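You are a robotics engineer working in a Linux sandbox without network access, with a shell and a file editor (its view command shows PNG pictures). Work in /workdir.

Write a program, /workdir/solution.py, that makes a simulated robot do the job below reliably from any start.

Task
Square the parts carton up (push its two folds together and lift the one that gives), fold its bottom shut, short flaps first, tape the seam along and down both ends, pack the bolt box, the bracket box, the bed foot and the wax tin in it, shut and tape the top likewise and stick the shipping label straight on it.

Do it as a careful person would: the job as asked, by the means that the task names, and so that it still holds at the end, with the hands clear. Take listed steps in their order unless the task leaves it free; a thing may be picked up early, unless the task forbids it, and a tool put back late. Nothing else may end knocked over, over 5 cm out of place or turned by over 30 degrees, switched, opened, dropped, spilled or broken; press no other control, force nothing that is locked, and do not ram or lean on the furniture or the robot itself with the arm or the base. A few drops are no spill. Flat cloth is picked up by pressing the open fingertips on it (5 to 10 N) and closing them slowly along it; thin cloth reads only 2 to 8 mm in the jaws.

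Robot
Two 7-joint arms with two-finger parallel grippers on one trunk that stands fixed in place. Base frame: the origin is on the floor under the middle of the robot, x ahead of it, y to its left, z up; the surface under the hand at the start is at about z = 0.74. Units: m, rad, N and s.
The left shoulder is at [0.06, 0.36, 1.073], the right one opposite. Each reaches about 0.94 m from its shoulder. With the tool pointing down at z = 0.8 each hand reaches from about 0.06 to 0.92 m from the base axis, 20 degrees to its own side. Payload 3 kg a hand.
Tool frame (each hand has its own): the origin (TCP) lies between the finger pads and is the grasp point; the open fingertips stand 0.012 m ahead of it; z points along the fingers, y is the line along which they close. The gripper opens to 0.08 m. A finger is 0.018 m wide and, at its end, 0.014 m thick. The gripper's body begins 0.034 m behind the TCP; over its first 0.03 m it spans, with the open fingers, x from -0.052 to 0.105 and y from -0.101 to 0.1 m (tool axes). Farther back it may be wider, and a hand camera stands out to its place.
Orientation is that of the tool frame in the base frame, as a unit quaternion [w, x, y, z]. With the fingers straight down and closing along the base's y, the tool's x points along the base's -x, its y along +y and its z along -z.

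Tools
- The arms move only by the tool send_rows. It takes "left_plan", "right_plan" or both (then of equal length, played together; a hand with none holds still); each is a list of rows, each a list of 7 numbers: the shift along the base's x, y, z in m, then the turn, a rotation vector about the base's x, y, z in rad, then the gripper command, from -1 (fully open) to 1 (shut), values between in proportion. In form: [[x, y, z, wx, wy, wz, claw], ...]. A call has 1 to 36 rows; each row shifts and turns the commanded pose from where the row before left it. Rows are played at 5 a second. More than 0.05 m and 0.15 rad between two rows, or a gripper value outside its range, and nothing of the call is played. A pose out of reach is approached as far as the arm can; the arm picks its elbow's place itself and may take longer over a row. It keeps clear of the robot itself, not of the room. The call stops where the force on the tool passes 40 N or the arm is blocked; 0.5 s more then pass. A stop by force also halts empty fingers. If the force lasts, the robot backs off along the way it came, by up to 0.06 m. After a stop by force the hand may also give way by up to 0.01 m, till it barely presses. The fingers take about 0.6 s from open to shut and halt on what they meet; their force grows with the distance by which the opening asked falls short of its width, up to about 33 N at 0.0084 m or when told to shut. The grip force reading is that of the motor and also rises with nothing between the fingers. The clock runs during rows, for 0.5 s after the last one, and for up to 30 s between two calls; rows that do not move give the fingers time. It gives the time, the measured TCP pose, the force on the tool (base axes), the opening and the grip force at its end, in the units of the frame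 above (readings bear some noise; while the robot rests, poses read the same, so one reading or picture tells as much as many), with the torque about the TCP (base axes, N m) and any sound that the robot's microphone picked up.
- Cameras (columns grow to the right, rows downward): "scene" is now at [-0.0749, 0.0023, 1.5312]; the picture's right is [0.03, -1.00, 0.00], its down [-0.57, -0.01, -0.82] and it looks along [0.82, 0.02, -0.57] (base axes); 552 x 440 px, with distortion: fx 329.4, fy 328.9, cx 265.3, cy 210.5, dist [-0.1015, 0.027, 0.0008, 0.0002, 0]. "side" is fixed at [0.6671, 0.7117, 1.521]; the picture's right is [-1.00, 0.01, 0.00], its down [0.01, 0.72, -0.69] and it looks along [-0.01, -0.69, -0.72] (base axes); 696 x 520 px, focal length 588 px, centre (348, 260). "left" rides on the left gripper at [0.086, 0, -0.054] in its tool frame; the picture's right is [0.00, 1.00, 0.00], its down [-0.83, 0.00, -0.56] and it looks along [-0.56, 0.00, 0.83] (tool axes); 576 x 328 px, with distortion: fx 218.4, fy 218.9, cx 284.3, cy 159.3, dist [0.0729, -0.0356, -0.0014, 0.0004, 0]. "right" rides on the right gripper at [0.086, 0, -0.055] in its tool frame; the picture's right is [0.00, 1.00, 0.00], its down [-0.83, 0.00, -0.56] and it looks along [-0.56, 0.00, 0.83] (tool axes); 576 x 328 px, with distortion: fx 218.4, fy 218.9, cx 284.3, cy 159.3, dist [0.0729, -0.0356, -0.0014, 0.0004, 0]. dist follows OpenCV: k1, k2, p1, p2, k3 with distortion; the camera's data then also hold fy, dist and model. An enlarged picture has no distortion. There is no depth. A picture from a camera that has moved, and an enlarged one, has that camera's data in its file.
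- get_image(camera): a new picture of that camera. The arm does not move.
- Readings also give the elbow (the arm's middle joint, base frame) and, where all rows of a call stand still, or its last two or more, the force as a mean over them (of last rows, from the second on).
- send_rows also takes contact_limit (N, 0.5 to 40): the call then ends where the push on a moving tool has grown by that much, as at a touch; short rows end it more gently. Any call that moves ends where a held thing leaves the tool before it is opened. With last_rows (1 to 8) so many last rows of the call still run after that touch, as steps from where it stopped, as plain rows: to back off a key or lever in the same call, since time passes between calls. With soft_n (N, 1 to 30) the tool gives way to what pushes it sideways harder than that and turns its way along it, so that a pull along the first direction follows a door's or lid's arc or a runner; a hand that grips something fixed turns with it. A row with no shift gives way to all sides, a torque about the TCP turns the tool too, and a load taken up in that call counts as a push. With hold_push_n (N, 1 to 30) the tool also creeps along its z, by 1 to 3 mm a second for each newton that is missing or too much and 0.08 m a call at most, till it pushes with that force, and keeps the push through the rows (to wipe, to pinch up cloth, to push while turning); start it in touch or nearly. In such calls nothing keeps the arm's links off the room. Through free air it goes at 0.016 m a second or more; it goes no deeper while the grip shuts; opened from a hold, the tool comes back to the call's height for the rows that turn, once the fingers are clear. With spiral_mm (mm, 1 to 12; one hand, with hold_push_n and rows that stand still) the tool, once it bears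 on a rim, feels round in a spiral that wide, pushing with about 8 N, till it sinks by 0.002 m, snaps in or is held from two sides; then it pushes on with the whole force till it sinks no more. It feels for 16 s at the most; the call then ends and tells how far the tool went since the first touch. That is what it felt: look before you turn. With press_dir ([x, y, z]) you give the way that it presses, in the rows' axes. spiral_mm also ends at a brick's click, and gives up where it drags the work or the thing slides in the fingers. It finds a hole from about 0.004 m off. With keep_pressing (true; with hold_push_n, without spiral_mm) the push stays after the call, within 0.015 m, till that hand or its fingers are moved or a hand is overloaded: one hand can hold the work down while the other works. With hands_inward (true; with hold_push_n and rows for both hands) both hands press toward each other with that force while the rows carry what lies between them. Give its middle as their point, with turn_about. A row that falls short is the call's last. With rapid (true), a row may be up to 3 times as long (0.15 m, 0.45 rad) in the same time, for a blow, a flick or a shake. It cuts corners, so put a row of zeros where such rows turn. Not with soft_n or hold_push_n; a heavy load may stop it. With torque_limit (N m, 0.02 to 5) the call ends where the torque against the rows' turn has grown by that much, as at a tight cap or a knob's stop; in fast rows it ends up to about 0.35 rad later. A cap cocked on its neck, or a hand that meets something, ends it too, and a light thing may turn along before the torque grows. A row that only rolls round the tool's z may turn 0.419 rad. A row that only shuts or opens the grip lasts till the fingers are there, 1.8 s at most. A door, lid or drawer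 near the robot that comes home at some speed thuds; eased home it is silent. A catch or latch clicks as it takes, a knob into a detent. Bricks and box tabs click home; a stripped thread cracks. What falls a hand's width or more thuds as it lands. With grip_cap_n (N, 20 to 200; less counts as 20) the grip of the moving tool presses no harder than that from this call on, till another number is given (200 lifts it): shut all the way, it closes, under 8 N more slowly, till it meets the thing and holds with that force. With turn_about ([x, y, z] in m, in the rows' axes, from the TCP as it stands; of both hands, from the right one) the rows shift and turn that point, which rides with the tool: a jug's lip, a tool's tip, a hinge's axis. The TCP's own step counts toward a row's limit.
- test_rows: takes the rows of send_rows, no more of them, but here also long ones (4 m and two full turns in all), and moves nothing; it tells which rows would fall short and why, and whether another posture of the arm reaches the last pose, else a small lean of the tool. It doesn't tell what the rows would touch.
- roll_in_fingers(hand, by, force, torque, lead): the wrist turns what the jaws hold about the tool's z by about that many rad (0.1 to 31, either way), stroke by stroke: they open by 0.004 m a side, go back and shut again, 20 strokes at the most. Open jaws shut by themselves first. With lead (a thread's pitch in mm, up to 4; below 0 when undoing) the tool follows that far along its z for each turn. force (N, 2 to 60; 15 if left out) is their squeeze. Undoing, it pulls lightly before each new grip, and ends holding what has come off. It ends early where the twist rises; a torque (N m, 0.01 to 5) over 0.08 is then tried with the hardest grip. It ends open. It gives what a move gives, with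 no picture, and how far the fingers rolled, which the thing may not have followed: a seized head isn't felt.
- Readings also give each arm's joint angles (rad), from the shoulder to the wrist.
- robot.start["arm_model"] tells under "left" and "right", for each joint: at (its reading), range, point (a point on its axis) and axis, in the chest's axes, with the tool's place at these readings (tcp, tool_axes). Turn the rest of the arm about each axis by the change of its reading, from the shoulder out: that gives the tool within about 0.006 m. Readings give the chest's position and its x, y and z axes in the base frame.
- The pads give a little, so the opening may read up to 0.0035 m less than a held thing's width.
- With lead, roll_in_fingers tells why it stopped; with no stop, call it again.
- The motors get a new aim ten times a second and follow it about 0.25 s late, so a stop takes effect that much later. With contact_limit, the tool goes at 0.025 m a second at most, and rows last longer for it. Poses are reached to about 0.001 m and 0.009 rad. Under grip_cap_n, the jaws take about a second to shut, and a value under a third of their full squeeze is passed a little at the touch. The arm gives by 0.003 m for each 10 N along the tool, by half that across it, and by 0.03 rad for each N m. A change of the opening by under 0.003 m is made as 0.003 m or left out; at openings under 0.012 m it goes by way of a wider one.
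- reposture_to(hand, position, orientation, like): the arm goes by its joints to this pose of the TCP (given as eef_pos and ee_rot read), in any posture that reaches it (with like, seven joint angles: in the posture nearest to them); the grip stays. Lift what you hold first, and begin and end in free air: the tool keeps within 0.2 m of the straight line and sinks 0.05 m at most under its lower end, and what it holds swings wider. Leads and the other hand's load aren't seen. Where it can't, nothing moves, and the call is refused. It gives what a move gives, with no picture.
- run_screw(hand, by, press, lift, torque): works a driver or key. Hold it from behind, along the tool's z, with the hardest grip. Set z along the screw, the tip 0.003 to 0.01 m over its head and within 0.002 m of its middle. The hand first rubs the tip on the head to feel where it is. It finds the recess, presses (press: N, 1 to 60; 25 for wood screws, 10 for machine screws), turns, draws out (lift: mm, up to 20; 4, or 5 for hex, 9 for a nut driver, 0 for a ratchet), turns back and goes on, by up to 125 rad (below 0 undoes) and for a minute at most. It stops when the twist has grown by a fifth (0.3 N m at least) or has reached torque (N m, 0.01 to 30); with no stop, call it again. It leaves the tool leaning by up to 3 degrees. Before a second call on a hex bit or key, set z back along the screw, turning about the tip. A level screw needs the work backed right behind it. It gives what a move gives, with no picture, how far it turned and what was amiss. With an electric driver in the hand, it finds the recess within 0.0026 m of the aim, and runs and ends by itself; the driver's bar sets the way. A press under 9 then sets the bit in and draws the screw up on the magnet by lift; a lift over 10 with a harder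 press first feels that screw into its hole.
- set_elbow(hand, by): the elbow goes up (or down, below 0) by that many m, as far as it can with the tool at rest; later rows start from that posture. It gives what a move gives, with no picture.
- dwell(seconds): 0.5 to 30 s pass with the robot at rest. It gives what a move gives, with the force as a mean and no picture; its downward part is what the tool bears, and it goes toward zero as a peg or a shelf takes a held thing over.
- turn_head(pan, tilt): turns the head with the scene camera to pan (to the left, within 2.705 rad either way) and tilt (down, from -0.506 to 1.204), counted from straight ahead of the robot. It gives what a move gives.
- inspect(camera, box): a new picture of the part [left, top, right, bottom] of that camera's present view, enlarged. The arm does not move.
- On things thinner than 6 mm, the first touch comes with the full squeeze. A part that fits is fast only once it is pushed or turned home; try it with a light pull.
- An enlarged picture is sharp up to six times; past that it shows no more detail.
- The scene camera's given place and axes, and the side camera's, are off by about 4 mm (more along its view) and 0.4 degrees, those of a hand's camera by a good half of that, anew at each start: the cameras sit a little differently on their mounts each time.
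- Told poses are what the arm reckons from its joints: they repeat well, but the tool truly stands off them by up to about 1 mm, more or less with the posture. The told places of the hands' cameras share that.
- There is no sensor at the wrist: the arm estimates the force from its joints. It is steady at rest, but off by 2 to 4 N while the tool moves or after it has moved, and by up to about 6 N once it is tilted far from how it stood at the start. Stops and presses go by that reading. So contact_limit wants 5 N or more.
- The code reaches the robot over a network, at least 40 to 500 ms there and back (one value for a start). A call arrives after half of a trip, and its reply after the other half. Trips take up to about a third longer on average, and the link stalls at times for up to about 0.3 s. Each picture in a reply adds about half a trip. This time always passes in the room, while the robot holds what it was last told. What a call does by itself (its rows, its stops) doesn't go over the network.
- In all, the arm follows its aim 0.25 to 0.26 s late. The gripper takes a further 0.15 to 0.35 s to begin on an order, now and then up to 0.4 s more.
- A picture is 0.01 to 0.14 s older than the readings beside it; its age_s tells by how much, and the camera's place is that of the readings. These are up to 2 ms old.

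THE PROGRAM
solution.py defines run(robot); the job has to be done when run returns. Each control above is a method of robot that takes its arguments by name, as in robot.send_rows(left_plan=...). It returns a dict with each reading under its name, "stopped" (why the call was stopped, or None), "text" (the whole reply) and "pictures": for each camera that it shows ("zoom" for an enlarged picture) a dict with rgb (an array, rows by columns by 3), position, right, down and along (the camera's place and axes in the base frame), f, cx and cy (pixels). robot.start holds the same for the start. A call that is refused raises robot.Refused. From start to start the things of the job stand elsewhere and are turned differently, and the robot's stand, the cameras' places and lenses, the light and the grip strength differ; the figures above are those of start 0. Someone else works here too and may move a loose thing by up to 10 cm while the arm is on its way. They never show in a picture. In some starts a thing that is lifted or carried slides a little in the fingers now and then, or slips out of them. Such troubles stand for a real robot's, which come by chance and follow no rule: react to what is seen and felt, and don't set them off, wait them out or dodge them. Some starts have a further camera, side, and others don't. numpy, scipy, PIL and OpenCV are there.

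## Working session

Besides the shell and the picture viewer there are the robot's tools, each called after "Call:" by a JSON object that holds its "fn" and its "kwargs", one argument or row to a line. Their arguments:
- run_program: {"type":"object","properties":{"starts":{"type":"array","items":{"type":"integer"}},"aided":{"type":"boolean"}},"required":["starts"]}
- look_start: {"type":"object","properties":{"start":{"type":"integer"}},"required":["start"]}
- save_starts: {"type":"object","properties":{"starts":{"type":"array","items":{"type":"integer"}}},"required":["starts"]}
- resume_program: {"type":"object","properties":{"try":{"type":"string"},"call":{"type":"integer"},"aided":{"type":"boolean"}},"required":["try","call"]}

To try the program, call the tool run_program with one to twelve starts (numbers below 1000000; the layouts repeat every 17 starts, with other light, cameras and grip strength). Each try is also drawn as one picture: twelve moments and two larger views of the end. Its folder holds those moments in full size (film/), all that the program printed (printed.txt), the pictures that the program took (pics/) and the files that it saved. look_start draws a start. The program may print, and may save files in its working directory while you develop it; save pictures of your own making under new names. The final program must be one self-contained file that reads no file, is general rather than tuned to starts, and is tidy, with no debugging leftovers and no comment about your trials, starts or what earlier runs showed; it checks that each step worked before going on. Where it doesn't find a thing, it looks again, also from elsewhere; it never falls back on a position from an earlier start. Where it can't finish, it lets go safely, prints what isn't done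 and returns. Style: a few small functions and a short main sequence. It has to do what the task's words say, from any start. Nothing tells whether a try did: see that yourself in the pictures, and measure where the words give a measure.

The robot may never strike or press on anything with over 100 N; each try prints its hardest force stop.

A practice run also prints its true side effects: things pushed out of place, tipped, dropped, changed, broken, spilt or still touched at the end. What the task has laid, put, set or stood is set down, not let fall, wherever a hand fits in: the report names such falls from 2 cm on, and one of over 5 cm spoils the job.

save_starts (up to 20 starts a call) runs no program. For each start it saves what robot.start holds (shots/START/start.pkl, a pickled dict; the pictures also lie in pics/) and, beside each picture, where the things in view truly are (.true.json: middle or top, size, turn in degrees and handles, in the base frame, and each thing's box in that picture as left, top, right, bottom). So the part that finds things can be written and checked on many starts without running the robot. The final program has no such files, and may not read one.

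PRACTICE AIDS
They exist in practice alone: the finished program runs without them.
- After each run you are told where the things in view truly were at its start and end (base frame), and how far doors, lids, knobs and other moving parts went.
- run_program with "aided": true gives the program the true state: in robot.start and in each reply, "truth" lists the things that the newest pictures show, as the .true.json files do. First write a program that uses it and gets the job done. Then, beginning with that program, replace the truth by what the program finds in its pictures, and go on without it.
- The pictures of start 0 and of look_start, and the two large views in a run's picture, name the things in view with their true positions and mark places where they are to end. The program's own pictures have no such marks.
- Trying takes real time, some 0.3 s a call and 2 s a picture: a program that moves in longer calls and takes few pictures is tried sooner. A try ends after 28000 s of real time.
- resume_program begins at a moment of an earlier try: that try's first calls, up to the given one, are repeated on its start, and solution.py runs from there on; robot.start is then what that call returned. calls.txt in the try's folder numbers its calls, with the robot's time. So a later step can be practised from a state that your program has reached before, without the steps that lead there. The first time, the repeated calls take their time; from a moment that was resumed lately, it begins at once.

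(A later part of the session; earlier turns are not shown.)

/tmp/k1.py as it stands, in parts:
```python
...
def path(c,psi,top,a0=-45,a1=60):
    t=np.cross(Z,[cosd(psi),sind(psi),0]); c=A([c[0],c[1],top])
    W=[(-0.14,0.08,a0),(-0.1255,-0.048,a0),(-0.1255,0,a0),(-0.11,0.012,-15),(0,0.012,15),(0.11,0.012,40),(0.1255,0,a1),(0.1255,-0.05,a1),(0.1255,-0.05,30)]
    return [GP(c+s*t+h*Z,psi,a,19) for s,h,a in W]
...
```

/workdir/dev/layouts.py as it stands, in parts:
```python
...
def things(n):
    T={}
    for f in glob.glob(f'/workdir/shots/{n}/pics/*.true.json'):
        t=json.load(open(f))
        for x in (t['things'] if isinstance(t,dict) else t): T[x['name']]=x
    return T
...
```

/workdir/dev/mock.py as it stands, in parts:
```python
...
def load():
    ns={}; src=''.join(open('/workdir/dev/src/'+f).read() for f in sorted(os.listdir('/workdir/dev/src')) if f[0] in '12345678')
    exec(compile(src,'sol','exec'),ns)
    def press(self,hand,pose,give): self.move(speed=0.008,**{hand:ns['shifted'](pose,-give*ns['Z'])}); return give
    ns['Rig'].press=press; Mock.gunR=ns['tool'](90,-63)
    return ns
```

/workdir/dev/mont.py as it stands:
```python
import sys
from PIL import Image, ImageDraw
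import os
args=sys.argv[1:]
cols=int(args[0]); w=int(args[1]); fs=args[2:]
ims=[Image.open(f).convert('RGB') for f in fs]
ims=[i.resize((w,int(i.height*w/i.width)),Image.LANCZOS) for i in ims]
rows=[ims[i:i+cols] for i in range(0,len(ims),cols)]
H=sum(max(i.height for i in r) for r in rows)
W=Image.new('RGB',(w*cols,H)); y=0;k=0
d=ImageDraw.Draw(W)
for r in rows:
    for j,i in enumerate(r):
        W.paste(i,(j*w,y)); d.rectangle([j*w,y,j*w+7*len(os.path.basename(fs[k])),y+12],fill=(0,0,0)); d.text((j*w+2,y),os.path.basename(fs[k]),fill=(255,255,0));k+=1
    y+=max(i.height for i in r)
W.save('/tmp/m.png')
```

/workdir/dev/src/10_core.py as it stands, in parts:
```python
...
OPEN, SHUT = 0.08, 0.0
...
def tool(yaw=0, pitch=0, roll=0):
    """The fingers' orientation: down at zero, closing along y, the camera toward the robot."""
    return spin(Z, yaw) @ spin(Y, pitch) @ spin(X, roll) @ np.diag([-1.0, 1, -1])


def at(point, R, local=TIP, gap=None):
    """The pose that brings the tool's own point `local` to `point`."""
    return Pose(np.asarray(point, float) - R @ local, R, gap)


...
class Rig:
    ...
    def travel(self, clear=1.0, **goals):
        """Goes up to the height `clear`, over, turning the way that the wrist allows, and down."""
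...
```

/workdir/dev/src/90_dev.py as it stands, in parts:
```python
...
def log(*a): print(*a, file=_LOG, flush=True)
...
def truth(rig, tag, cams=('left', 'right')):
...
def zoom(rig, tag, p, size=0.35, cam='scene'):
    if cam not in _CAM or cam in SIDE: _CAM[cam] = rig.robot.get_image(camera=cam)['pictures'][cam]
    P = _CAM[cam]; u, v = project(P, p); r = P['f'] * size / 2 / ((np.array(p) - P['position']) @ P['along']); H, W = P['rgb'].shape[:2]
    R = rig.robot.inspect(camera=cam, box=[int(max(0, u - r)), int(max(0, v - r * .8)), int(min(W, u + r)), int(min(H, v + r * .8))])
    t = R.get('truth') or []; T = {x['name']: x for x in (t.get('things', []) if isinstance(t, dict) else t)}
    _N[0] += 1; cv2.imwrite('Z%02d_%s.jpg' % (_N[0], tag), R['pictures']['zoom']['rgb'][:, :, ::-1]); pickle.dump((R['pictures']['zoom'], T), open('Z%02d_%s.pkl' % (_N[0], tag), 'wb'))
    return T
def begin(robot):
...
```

Call:
{"fn": "resume_program", "kwargs": {
  "try": "043_start14",
  "call": 122,
  "aided": true
}}

```text
start 14: the program ran to its end; ended at 336 s after 36 calls; force stops 0; side effects: none; picture: runs/044_start14/film.png
truly, at the start (base frame, m): parts carton middle [0.715, 0.095, 0.742], turned -90.0 degrees; bolt box middle [0.91, 0.174, 0.756], turned -165.0 degrees; parts carton inside top [0.67, 0.095, 0.818], turned -90.0 degrees; bracket box middle [0.879, -0.418, 0.757], turned 89.0 degrees; bed foot middle [0.792, 0.47, 0.758], turned 39.0 degrees; wax tin middle [0.799, -0.483, 0.752], turned 31.0 degrees; shipping label middle [0.856, 0.33, 0.815], turned -90.0 degrees; parts carton right bottom flap middle [0.63, -0.09, 0.744], turned to -0.0 degrees (shut 90.0, open 0.0); parts carton back bottom flap middle [0.626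, -0.055, 0.751], turned to 0.0 degrees (shut 90.0, open 0.0); parts carton right wall middle [0.715, -0.09, 0.744], turned to 2.0 degrees (shut 90.0, open 0.0); parts carton back wall middle [0.715, -0.055, 0.751], turned to 178.0 degrees (shut 90.0, open 0.0); parts carton left bottom flap middle [0.63, 0.13, 0.748], turned to 0.0 degrees (shut 90.0, open 0.0); red tape gun middle [0.764, -0.271, 0.769], turned 10.0 degrees; parts carton front bottom flap middle [0.626, 0.095, 0.742], turned to 0.0 degrees (shut 90.0, open 0.0); parts carton left wall middle [0.715, 0.13, 0.748], turned to 2.0 degrees (shut 90.0, open 0.0); parts carton back top flap middle [0.804, -0.055, 0.751], turned to 0.0 degrees (shut 90.0, open 0.0)
truly, at the end (base frame, m): parts carton middle [0.62, -0.015, 0.792], turned 134.0 degrees; bolt box middle [0.91, 0.174, 0.756], turned -165.0 degrees; parts carton inside top [0.675, 0.038, 0.748], turned 134.0 degrees; bracket box middle [0.879, -0.418, 0.757], turned 89.0 degrees; bed foot middle [0.792, 0.47, 0.758], turned 39.0 degrees; wax tin middle [0.799, -0.483, 0.752], turned 31.0 degrees; shipping label middle [0.856, 0.33, 0.815], turned -90.0 degrees; parts carton right top flap middle [0.58, 0.135, 0.871], turned to -32.8 degrees (shut 90.0, open 0.0); parts carton front top flap middle [0.598, -0.037, 0.866], turned to -53.8 degrees (shut 90.0, open 0.0); parts carton left top flap middle [0.767, -0.054, 0.871], turned to -33.9 degrees (shut 90.0, open 0.0); parts carton back top flap middle [0.748, 0.118, 0.866], turned to -53.6 degrees (shut 90.0, open 0.0); parts carton right wall middle [0.595, 0.121, 0.792], turned to 87.4 degrees (shut 90.0, open 0.0); red tape gun middle [0.764, -0.269, 0.769], turned 10.0 degrees; parts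 carton left wall middle [0.751, -0.039, 0.792], turned to 87.4 degrees (shut 90.0, open 0.0); parts carton back wall middle [0.726, 0.097, 0.792], turned to 92.6 degrees (shut 90.0, open 0.0); parts carton right bottom flap middle [0.623, 0.095, 0.748], turned to 93.1 degrees (shut 90.0, open 0.0)
truly, parts that move: parts carton right bottom flap turns from 90 (shut) to 0 (open) degrees: -0 at the start, -0 to 96.9 on the way, 93.1 at the end; parts carton back bottom flap turns from 90 (shut) to 0 (open) degrees: 0 at the start, 0 to 90.5 on the way, 90.3 at the end; parts carton right wall turns from 90 (shut) to 0 (open) degrees: 2 at the start, 2 to 87.4 on the way, 87.4 at the end; parts carton back wall turns from 90 (shut) to 0 (open) degrees: 178 at the start, 92.6 to 178 on the way, 92.6 at the end; parts carton left bottom flap turns from 90 (shut) to 0 (open) degrees: 0 at the start, 0 to 91.8 on the way, 89.9 at the end; parts carton front bottom flap turns from 90 (shut) to 0 (open) degrees: 0 at the start, 0 to 90.3 on the way, 90.3 at the end; parts carton left wall turns from 90 (shut) to 0 (open) degrees: 2 at the start, 2 to 87.4 on the way, 87.4 at the end; parts carton back top flap turns from 90 (shut) to 0 (open) degrees: 0 at the start, -95.5 to 1.6 on the way, -53.6 at the end
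```

```bash
cd /workdir/dev; ./lg 300
```

```text
08:27:26
276.8 LOOK flipped :0.669,-0.037,0.792 y-180 t90 bB=90 bT=1 bW=93 fB=90 fT=-0 lT=0 rB=93 rT=-0 rW=87
x=0.666 y=0.040 yaw=0 rim=0.844 long_=1 short=0 skew=-3
285.8 pinch_card/gr l F-1,0,0 e1,0,0 g3.4
290.7 shift_by_fla/gr l F1,-1,-2 e-0,1,0 g49.8
294.6 LOOK shifted :0.623,-0.017,0.792 y135 t90 bB=90 bT=1 bW=93 fT=-0 lB=90 lT=0 lW=87 rB=93 rT=-0 rW=87
x=0.675 y=0.040 yaw=-45 rim=0.844 long_=0 short=0 skew=-3
305.8 bend_flaps/bo r F2,1,5 e1,1,2 g79.8
 held :0.623,-0.017,0.792 y135 t90 bB=90 bT=-96 bW=93 fT=-96 lB=90 lT=0 lW=87 rT=-0 rW=87
316.1 LOOK slong :0.623,-0.017,0.792 y135 t90 bT=-54 bW=93 fT=-54 lB=90 lT=0 lW=87 rB=93 rT=-0 rW=87
x=0.675 y=0.040 yaw=-45 rim=0.844 long_=-54 short=0 skew=-3
324.6 bend_flaps/bo l F3,-6,-1 e-0,-1,2 g80.0
 held :0.620,-0.015,0.792 y134 t90 bT=-54 bW=93 lB=90 lT=-63 lW=87 rB=93 rT=-61 rW=87
333.6 LOOK sshort :0.620,-0.015,0.792 y134 t90 bT=-54 bW=93 fT=-54 lT=-34 lW=87 rB=93 rT=-33 rW=87
x=0.673 y=0.041 yaw=-46 rim=0.844 long_=-54 short=-33 skew=-3
```

```bash
cd /workdir/dev; nproc; cat > /tmp/w/o1.py <<'E'
import pickle,numpy as np,cv2,sys
sys.path.insert(0,'/workdir/dev'); import layouts
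def project(P, pts):
    d = np.asarray(pts, float) - P['position']
    z = d @ P['along']; x = d @ P['right'] / z; y = d @ P['down'] / z
    if P.get('dist') is not None:
        k1, k2, p1, p2, k3 = P['dist']; r2 = x * x + y * y; s = 1 + k1 * r2 + k2 * r2 * r2 + k3 * r2 ** 3
        x, y = x * s + 2 * p1 * x * y + p2 * (r2 + 2 * x * x), y * s + p1 * (r2 + 2 * y * y) + 2 * p2 * x * y
    return np.stack([P['cx'] + P['f'] * x, P['cy'] + P.get('fy', P['f']) * y], -1)
S=300; xs=1.2-np.arange(int(0.7*S))/S; ys=0.7-np.arange(int(1.4*S))/S
G=np.stack([*np.meshgrid(xs,ys,indexing='ij'),np.full((len(xs),len(ys)),0.74)],-1)
tiles=[]
for n in range(17):
    P=pickle.load(open(f'/workdir/shots/{n}/start.pkl','rb'))['pictures']['scene']
    uv=project(P,G).astype(np.float32); im=cv2.remap(P['rgb'][:,:,::-1].copy(),uv[...,0],uv[...,1],cv2.INTER_LINEAR)
    for x in (0.9,1.0,1.1): cv2.line(im,(0,int((1.2-x)*S)),(1000,int((1.2-x)*S)),(255,0,255))
    cv2.line(im,(int(.7*S),0),(int(.7*S),20),(255,0,255)); cv2.putText(im,str(n),(3,15),0,0.5,(255,255,255)); tiles.append(im)
tiles+=[tiles[0]*0]*3
cv2.imwrite('/tmp/m.png',np.vstack([np.hstack(tiles[i:i+4]) for i in range(0,20,4)]))
for n in range(17):
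    T=layouts.things(n); print(n,*['%s(%.2f,%.2f,%d)'%(k[:3],*T[k]['centre'][:2],T[k]['yaw']) for k in('bolt box','bed foot','bracket box','wax tin','shipping label','red tape gun') if k in T])
E
python3 /tmp/w/o1.py
```

```text
2
0 bol(0.89,0.16,136) bed(0.67,0.35,161) bra(0.90,-0.18,-3) wax(0.79,-0.47,-170) shi(0.80,0.32,-74) red(0.76,-0.32,10)
1 bol(0.66,0.50,-43) bed(0.65,0.37,-129) bra(0.85,-0.45,146) wax(0.75,-0.49,57) shi(0.91,0.23,-83) red(0.76,-0.27,10)
2 bol(0.63,0.47,110) bed(0.73,0.55,10) bra(0.91,-0.38,-137) wax(0.68,-0.40,-62) shi(0.86,0.38,-90) red(0.76,-0.22,10)
3 bol(0.76,0.48,42) bed(0.89,0.22,115) bra(0.84,-0.41,16) wax(0.71,-0.48,119) shi(0.86,0.33,-90) red(0.76,-0.27,10)
4 bol(0.63,0.28,-10) bed(0.88,0.05,10) bra(0.86,-0.42,6) wax(0.74,-0.44,-89) shi(0.83,0.31,-112) red(0.76,-0.27,10)
5 bol(0.69,0.33,173) bed(0.82,0.45,-124) bra(0.86,-0.47,-27) wax(0.76,-0.48,63) shi(0.86,0.33,-90) red(0.76,-0.27,10)
6 bol(0.68,0.52,-153) bed(0.78,0.57,-162) bra(0.79,-0.38,-153) wax(0.66,-0.32,166) shi(0.86,0.43,-90) red(0.76,-0.17,10)
7 bol(0.70,0.41,-99) bed(0.91,0.27,133) bra(0.81,-0.33,24) wax(0.67,-0.32,17) shi(0.93,0.38,-92) red(0.76,-0.17,10)
8 bol(0.86,0.28,134) bed(0.60,0.40,99) bra(0.85,-0.40,-141) wax(0.63,-0.38,-24) shi(0.84,0.44,-110) red(0.76,-0.22,10)
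9 bol(0.66,0.39,45) bed(0.69,0.24,-91) bra(0.80,-0.50,-118) wax(0.64,-0.49,-151) shi(0.89,0.20,-89) red(0.76,-0.32,10)
10 bol(0.60,0.41,-167) bed(0.94,0.26,156) bra(0.82,-0.36,-27) wax(0.67,-0.37,0) shi(0.86,0.43,-90) red(0.76,-0.17,10)
11 bol(0.75,0.27,21) bed(0.86,0.35,97) bra(0.76,-0.56,-68) wax(0.63,-0.54,-118) shi(0.89,0.17,-95)
12 bol(0.61,0.33,-166) bed(0.85,0.39,-37) bra(0.86,-0.48,118) wax(0.68,-0.49,27) shi(0.86,0.28,-90) red(0.76,-0.32,10)
13 bol(0.81,0.47,-8) bed(0.63,0.33,38) bra(0.71,-0.48,-121) wax(0.85,-0.43,156) shi(0.86,0.33,-90)
14 bol(0.91,0.17,-165) bed(0.79,0.47,39) bra(0.88,-0.42,89) wax(0.80,-0.48,31) shi(0.86,0.33,-90) red(0.76,-0.27,10)
15 bol(0.66,0.33,-15) bed(0.80,0.45,31) bra(0.89,-0.42,34) wax(0.73,-0.45,152) shi(0.88,0.25,-75) red(0.76,-0.27,10)
16 bol(0.63,0.31,-1) bed(0.68,0.44,-20) bra(0.93,-0.47,107) wax(0.62,-0.45,54) shi(0.84,0.32,-125) red(0.76,-0.27,10)
```

View /tmp/m.png

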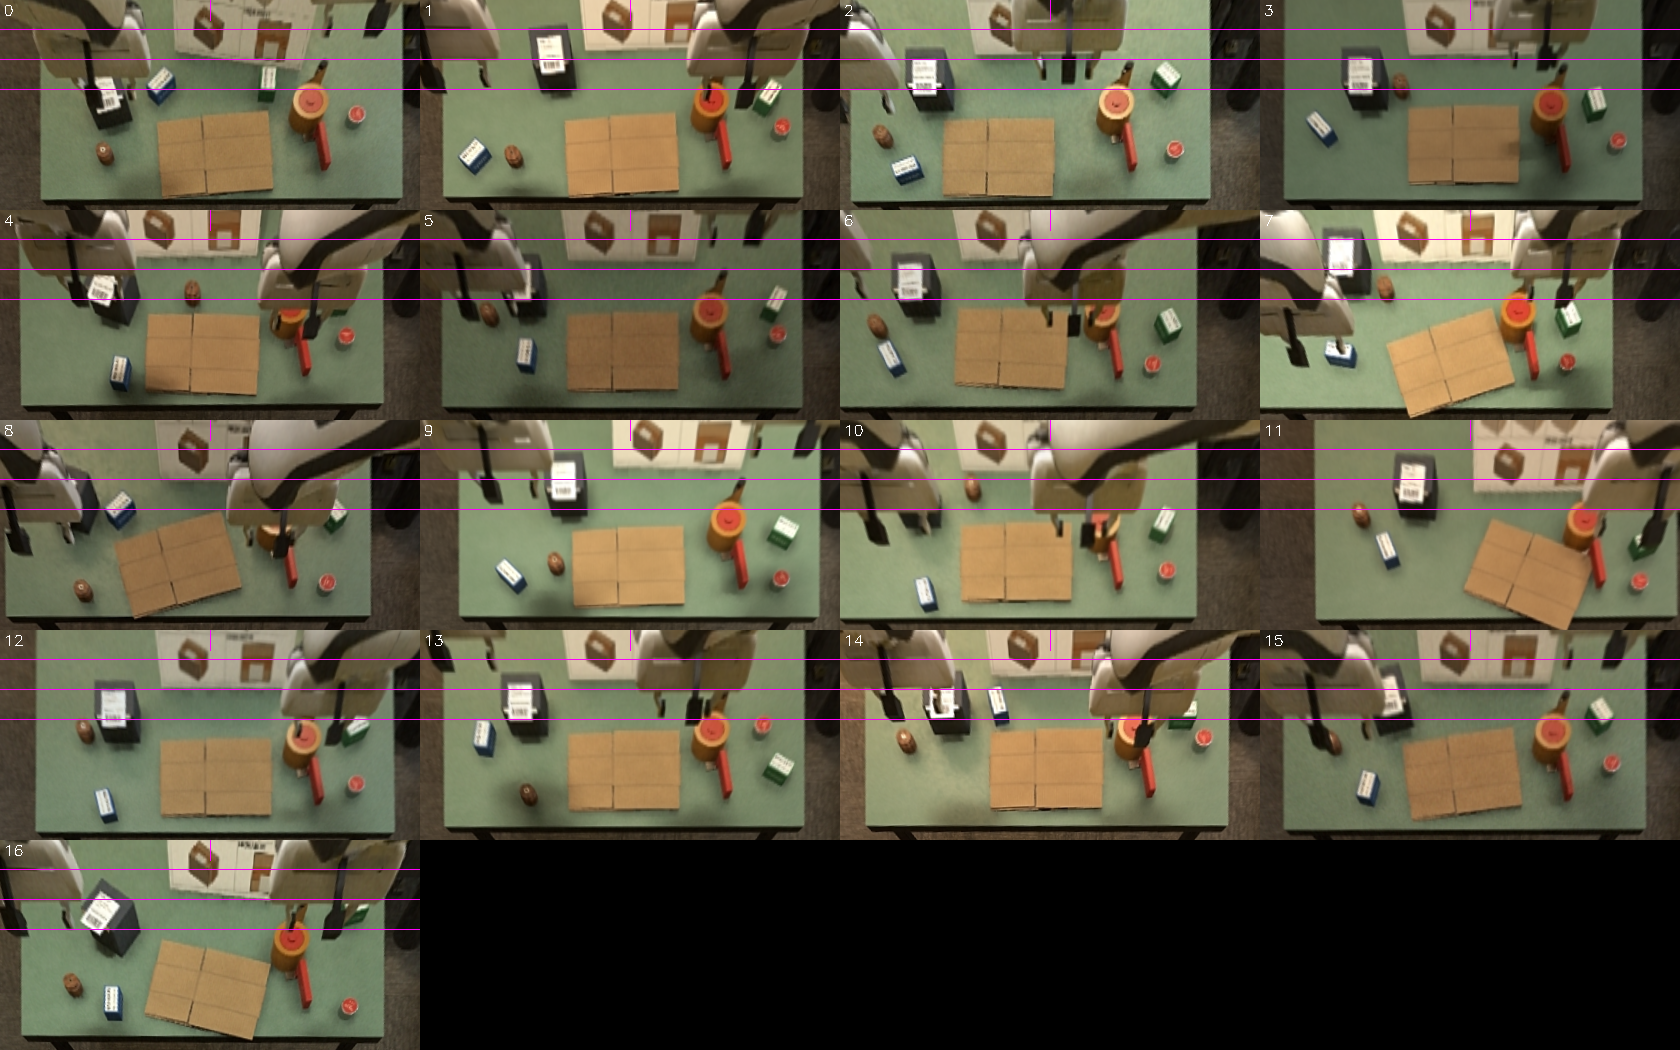

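```bash
cd /workdir/dev; cat > t5.py <<'E'
def main(robot):
    rig = begin(robot)
    rig.travel(left=at([0.70, 0.47, 0.80], tool(0, 45), gap=OPEN), right=at([0.72, -0.47, 0.80], tool(0, 45), gap=OPEN))
    T = truth(rig, 'near')
    zoom(rig, 'foot', [0.792, 0.47, 0.758], 0.12, 'left'); zoom(rig, 'tin', [0.799, -0.483, 0.752], 0.12, 'right')
    for k in ('bed foot', 'wax tin', 'bracket box'): log(T.get(k))
E
./mk t5.py; tail -6 /workdir/runs/044_start14/calls.txt
```

```text
153 330.4 s send_rows
154 333.6 s send_rows
155 334.0 s get_image
156 334.6 s get_image
157 335.1 s get_image
158 335.6 s get_image
```

Call:
{"fn": "resume_program", "kwargs": {
  "try": "044_start14",
  "call": 154,
  "aided": true
}}

```text
start 14: the program ran to its end; ended at 337 s after 1 calls; force stops 0; side effects: none; picture: runs/045_start14/film.png
truly, at the start (base frame, m): parts carton middle [0.715, 0.095, 0.742], turned -90.0 degrees; bolt box middle [0.91, 0.174, 0.756], turned -165.0 degrees; parts carton inside top [0.67, 0.095, 0.818], turned -90.0 degrees; bracket box middle [0.879, -0.418, 0.757], turned 89.0 degrees; bed foot middle [0.792, 0.47, 0.758], turned 39.0 degrees; wax tin middle [0.799, -0.483, 0.752], turned 31.0 degrees; shipping label middle [0.856, 0.33, 0.815], turned -90.0 degrees; parts carton right bottom flap middle [0.63, -0.09, 0.744], turned to -0.0 degrees (shut 90.0, open 0.0); parts carton back bottom flap middle [0.626, -0.055, 0.751], turned to 0.0 degrees (shut 90.0, open 0.0); parts carton right wall middle [0.715, -0.09, 0.744], turned to 2.0 degrees (shut 90.0, open 0.0); parts carton back wall middle [0.715, -0.055, 0.751], turned to 178.0 degrees (shut 90.0, open 0.0); parts carton left bottom flap middle [0.63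, 0.13, 0.748], turned to 0.0 degrees (shut 90.0, open 0.0); red tape gun middle [0.764, -0.271, 0.769], turned 10.0 degrees; parts carton front bottom flap middle [0.626, 0.095, 0.742], turned to 0.0 degrees (shut 90.0, open 0.0); parts carton left wall middle [0.715, 0.13, 0.748], turned to 2.0 degrees (shut 90.0, open 0.0); parts carton back top flap middle [0.804, -0.055, 0.751], turned to 0.0 degrees (shut 90.0, open 0.0)
truly, at the end (base frame, m): parts carton middle [0.62, -0.015, 0.792], turned 134.0 degrees; bolt box middle [0.91, 0.174, 0.756], turned -165.0 degrees; parts carton inside top [0.675, 0.038, 0.748], turned 134.0 degrees; bracket box middle [0.879, -0.418, 0.757], turned 89.0 degrees; bed foot middle [0.792, 0.47, 0.758], turned 39.0 degrees; wax tin middle [0.799, -0.483, 0.752], turned 31.0 degrees; shipping label middle [0.856, 0.33, 0.815], turned -90.0 degrees; red tape gun middle [0.764, -0.269, 0.769], turned 10.0 degrees; label feeder middle [0.886, 0.33, 0.777], turned -90.0 degrees; parts carton right top flap middle [0.58, 0.135, 0.871], turned to -32.8 degrees (shut 90.0, open 0.0); parts carton back top flap middle [0.748, 0.118, 0.866], turned to -53.6 degrees (shut 90.0, open 0.0); parts carton right wall middle [0.595, 0.121, 0.792], turned to 87.4 degrees (shut 90.0, open 0.0); parts carton left top flap middle [0.767, -0.054, 0.871], turned to -33.9 degrees (shut 90.0, open 0.0); parts carton back wall middle [0.726, 0.097, 0.792], turned to 92.6 degrees (shut 90.0, open 0.0); parts carton front top flap middle [0.598, -0.037, 0.866], turned to -53.8 degrees (shut 90.0, open 0.0); parts carton right bottom flap middle [0.623, 0.095, 0.748], turned to 93.1 degrees (shut 90.0, open 0.0)
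truly, parts that move: parts carton right bottom flap turns from 90 (shut) to 0 (open) degrees: -0 at the start, -0 to 93.1 on the way, 93.1 at the end; parts carton back bottom flap turns from 90 (shut) to 0 (open) degrees: 0 at the start, 0 to 90.4 on the way, 90.3 at the end; parts carton right wall turns from 90 (shut) to 0 (open) degrees: 2 at the start, 2 to 87.4 on the way, 87.4 at the end; parts carton back wall turns from 90 (shut) to 0 (open) degrees: 178 at the start, 92.6 to 178 on the way, 92.6 at the end; parts carton left bottom flap turns from 90 (shut) to 0 (open) degrees: 0 at the start, 0 to 90.7 on the way, 89.9 at the end; parts carton front bottom flap turns from 90 (shut) to 0 (open) degrees: 0 at the start, 0 to 0 on the way, 0 at the end; parts carton left wall turns from 90 (shut) to 0 (open) degrees: 2 at the start, 2 to 87.4 on the way, 87.4 at the end; parts carton back top flap turns from 90 (shut) to 0 (open) degrees: 0 at the start, -95.5 to 1.4 on the way, -53.6 at the end
```

```bash
cd /workdir/dev; ./lg 300; D=$(ls -d /workdir/runs/*/|tail -1); python3 mont.py 2 600 ${D}Z*.jpg /workdir/runs/044_start14/L*sshort_{left,right}.jpg
```

```text
08:32:55
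 SNAG travel 186 a hand fell short of its aim
336.5 main/tr right hand out of reach, approached as far as the arm can: row 8 (row 8: the arm is stretched; short
EXC Snag('a hand fell short of its aim') [('main', 601), ('travel', 186), ('_logged', 498), ('move', 163)]Traceback (most recent call last):
  File "/workdir/dev/mont.py", line 6, in <module>
    ims=[Image.open(f).convert('RGB') for f in fs]
         ~~~~~~~~~~^^^
    fp = builtins.open(filename, "rb")
FileNotFoundError: [Errno 2] No such file or directory: '/workdir/runs/045_start14/Z*.jpg'
```

View /tmp/m.png

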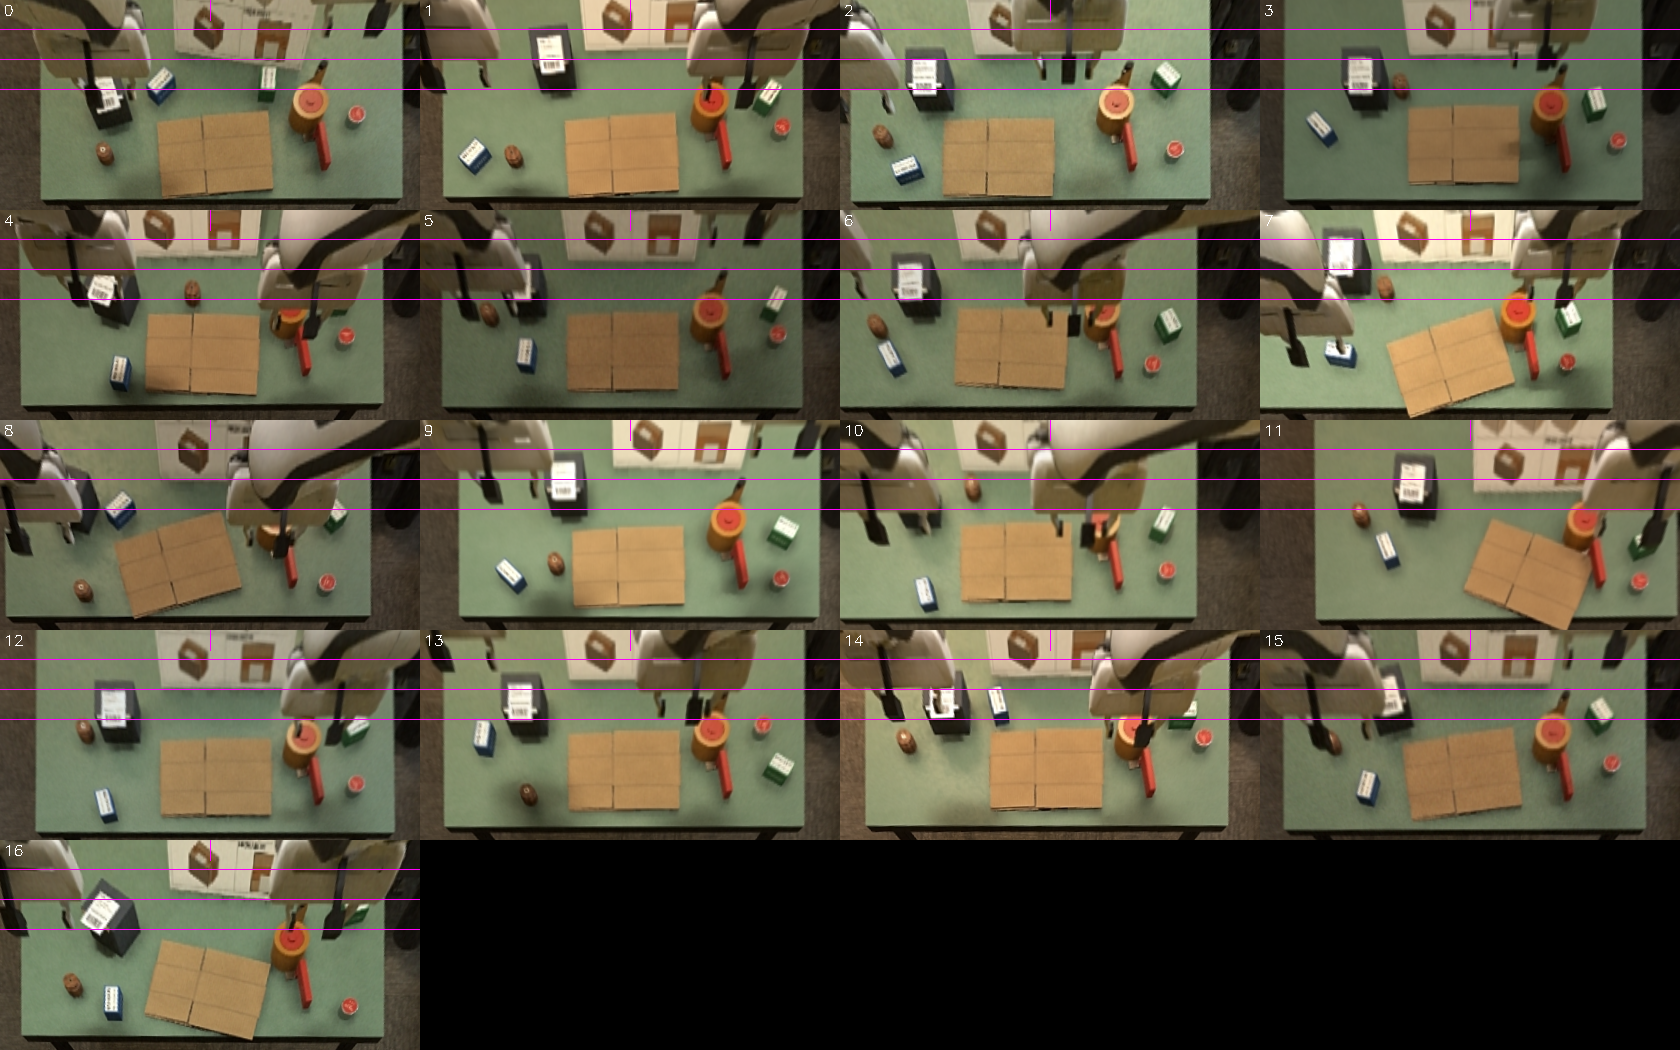

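```bash
cd /workdir/dev; sed -i 's/at(\[0.70, 0.47, 0.80\], tool(0, 45)/at([0.72, 0.47, 0.83], tool(0, -35)/; s/at(\[0.72, -0.47, 0.80\], tool(0, 45)/at([0.73, -0.47, 0.83], tool(0, -35)/' t5.py; ./mk t5.py; cat > mont.py <<'E'
import sys,os
from PIL import Image,ImageDraw
if os.path.exists('/tmp/m.png'): os.remove('/tmp/m.png')
c=int(sys.argv[1]); w=int(sys.argv[2]); fs=[f for f in sys.argv[3:] if os.path.exists(f)]
ims=[Image.open(f).convert('RGB') for f in fs]; ims=[i.resize((w,int(i.height*w/i.width))) for i in ims]
rows=[ims[k:k+c] for k in range(0,len(ims),c)]; H=[max(i.height for i in r) for r in rows]
M=Image.new('RGB',(w*c,sum(H))); d=ImageDraw.Draw(M)
for k,(i,f) in enumerate(zip(ims,fs)):
    p=(k%c*w,sum(H[:k//c])); M.paste(i,p); n=os.path.basename(f); d.rectangle([p,(p[0]+6*len(n)+4,p[1]+12)],fill='black'); d.text((p[0]+2,p[1]),n,fill='yellow')
M.save('/tmp/m.png')
E
```

```text
(no output)
```

Call:
{"fn": "resume_program", "kwargs": {
  "try": "044_start14",
  "call": 154,
  "aided": true
}}

```text
start 14: the program ran to its end; ended at 341 s after 7 calls; force stops 0; side effects: none; picture: runs/046_start14/film.png
truly, at the start (base frame, m): parts carton middle [0.715, 0.095, 0.742], turned -90.0 degrees; bolt box middle [0.91, 0.174, 0.756], turned -165.0 degrees; parts carton inside top [0.67, 0.095, 0.818], turned -90.0 degrees; bracket box middle [0.879, -0.418, 0.757], turned 89.0 degrees; bed foot middle [0.792, 0.47, 0.758], turned 39.0 degrees; wax tin middle [0.799, -0.483, 0.752], turned 31.0 degrees; shipping label middle [0.856, 0.33, 0.815], turned -90.0 degrees; parts carton right bottom flap middle [0.63, -0.09, 0.744], turned to -0.0 degrees (shut 90.0, open 0.0); parts carton back bottom flap middle [0.626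, -0.055, 0.751], turned to 0.0 degrees (shut 90.0, open 0.0); parts carton right wall middle [0.715, -0.09, 0.744], turned to 2.0 degrees (shut 90.0, open 0.0); parts carton back wall middle [0.715, -0.055, 0.751], turned to 178.0 degrees (shut 90.0, open 0.0); parts carton left bottom flap middle [0.63, 0.13, 0.748], turned to 0.0 degrees (shut 90.0, open 0.0); red tape gun middle [0.764, -0.271, 0.769], turned 10.0 degrees; parts carton front bottom flap middle [0.626, 0.095, 0.742], turned to 0.0 degrees (shut 90.0, open 0.0); parts carton left wall middle [0.715, 0.13, 0.748], turned to 2.0 degrees (shut 90.0, open 0.0); parts carton back top flap middle [0.804, -0.055, 0.751], turned to 0.0 degrees (shut 90.0, open 0.0)
truly, at the end (base frame, m): parts carton middle [0.62, -0.015, 0.792], turned 134.0 degrees; bolt box middle [0.91, 0.174, 0.756], turned -165.0 degrees; parts carton inside top [0.675, 0.038, 0.748], turned 134.0 degrees; bracket box middle [0.879, -0.418, 0.757], turned 89.0 degrees; bed foot middle [0.792, 0.47, 0.758], turned 39.0 degrees; wax tin middle [0.799, -0.483, 0.752], turned 31.0 degrees; shipping label middle [0.856, 0.33, 0.815], turned -90.0 degrees; red tape gun middle [0.764, -0.269, 0.769], turned 10.0 degrees; label feeder middle [0.886, 0.33, 0.777], turned -90.0 degrees; parts carton back top flap middle [0.748, 0.118, 0.866], turned to -53.6 degrees (shut 90.0, open 0.0); parts carton right top flap middle [0.58, 0.135, 0.871], turned to -32.8 degrees (shut 90.0, open 0.0); parts carton right wall middle [0.595, 0.121, 0.792], turned to 87.4 degrees (shut 90.0, open 0.0); parts carton back wall middle [0.726, 0.097, 0.792], turned to 92.6 degrees (shut 90.0, open 0.0); parts carton right bottom flap middle [0.623, 0.095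, 0.748], turned to 93.1 degrees (shut 90.0, open 0.0); parts carton back bottom flap middle [0.699, 0.07, 0.742], turned to 90.2 degrees (shut 90.0, open 0.0); parts carton left top flap middle [0.767, -0.054, 0.871], turned to -33.9 degrees (shut 90.0, open 0.0)
truly, parts that move: parts carton right bottom flap turns from 90 (shut) to 0 (open) degrees: -0 at the start, -0 to 93.1 on the way, 93.1 at the end; parts carton back bottom flap turns from 90 (shut) to 0 (open) degrees: 0 at the start, 0 to 90.2 on the way, 90.2 at the end; parts carton right wall turns from 90 (shut) to 0 (open) degrees: 2 at the start, 2 to 87.4 on the way, 87.4 at the end; parts carton back wall turns from 90 (shut) to 0 (open) degrees: 178 at the start, 92.6 to 178 on the way, 92.6 at the end; parts carton left bottom flap turns from 90 (shut) to 0 (open) degrees: 0 at the start, 0 to 0 on the way, 0 at the end; parts carton front bottom flap turns from 90 (shut) to 0 (open) degrees: 0 at the start, 0 to 0 on the way, 0 at the end; parts carton left wall turns from 90 (shut) to 0 (open) degrees: 2 at the start, 2 to 87.4 on the way, 87.4 at the end; parts carton back top flap turns from 90 (shut) to 0 (open) degrees: 0 at the start, -53.6 to 0 on the way, -53.6 at the end
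```

```bash
cd /workdir/dev; ./lg 300; D=$(ls -d /workdir/runs/*/|tail -1); python3 mont.py 2 600 ${D}Z*.jpg /workdir/runs/044_start14/L*sshort_{left,right}.jpg
```

```text
08:34:34
{'name': 'bed foot', 'centre': [0.792, 0.47, 0.758], 'size': [0.052, 0.052, 0.036], 'yaw': 39.0, 'tilt': 0, 'foot_top_z': [0.74, 0.776]}
{'name': 'wax tin', 'centre': [0.799, -0.483, 0.752], 'size': [0.053, 0.053, 0.025], 'yaw': 31.0, 'tilt': 0, 'foot_top_z': [0.74, 0.765]}
{'name': 'bracket box', 'centre': [0.879, -0.418, 0.757], 'size': [0.075, 0.052, 0.034], 'yaw': 89.0, 'tilt': 0, 'foot_top_z': [0.74, 0.774]}
```

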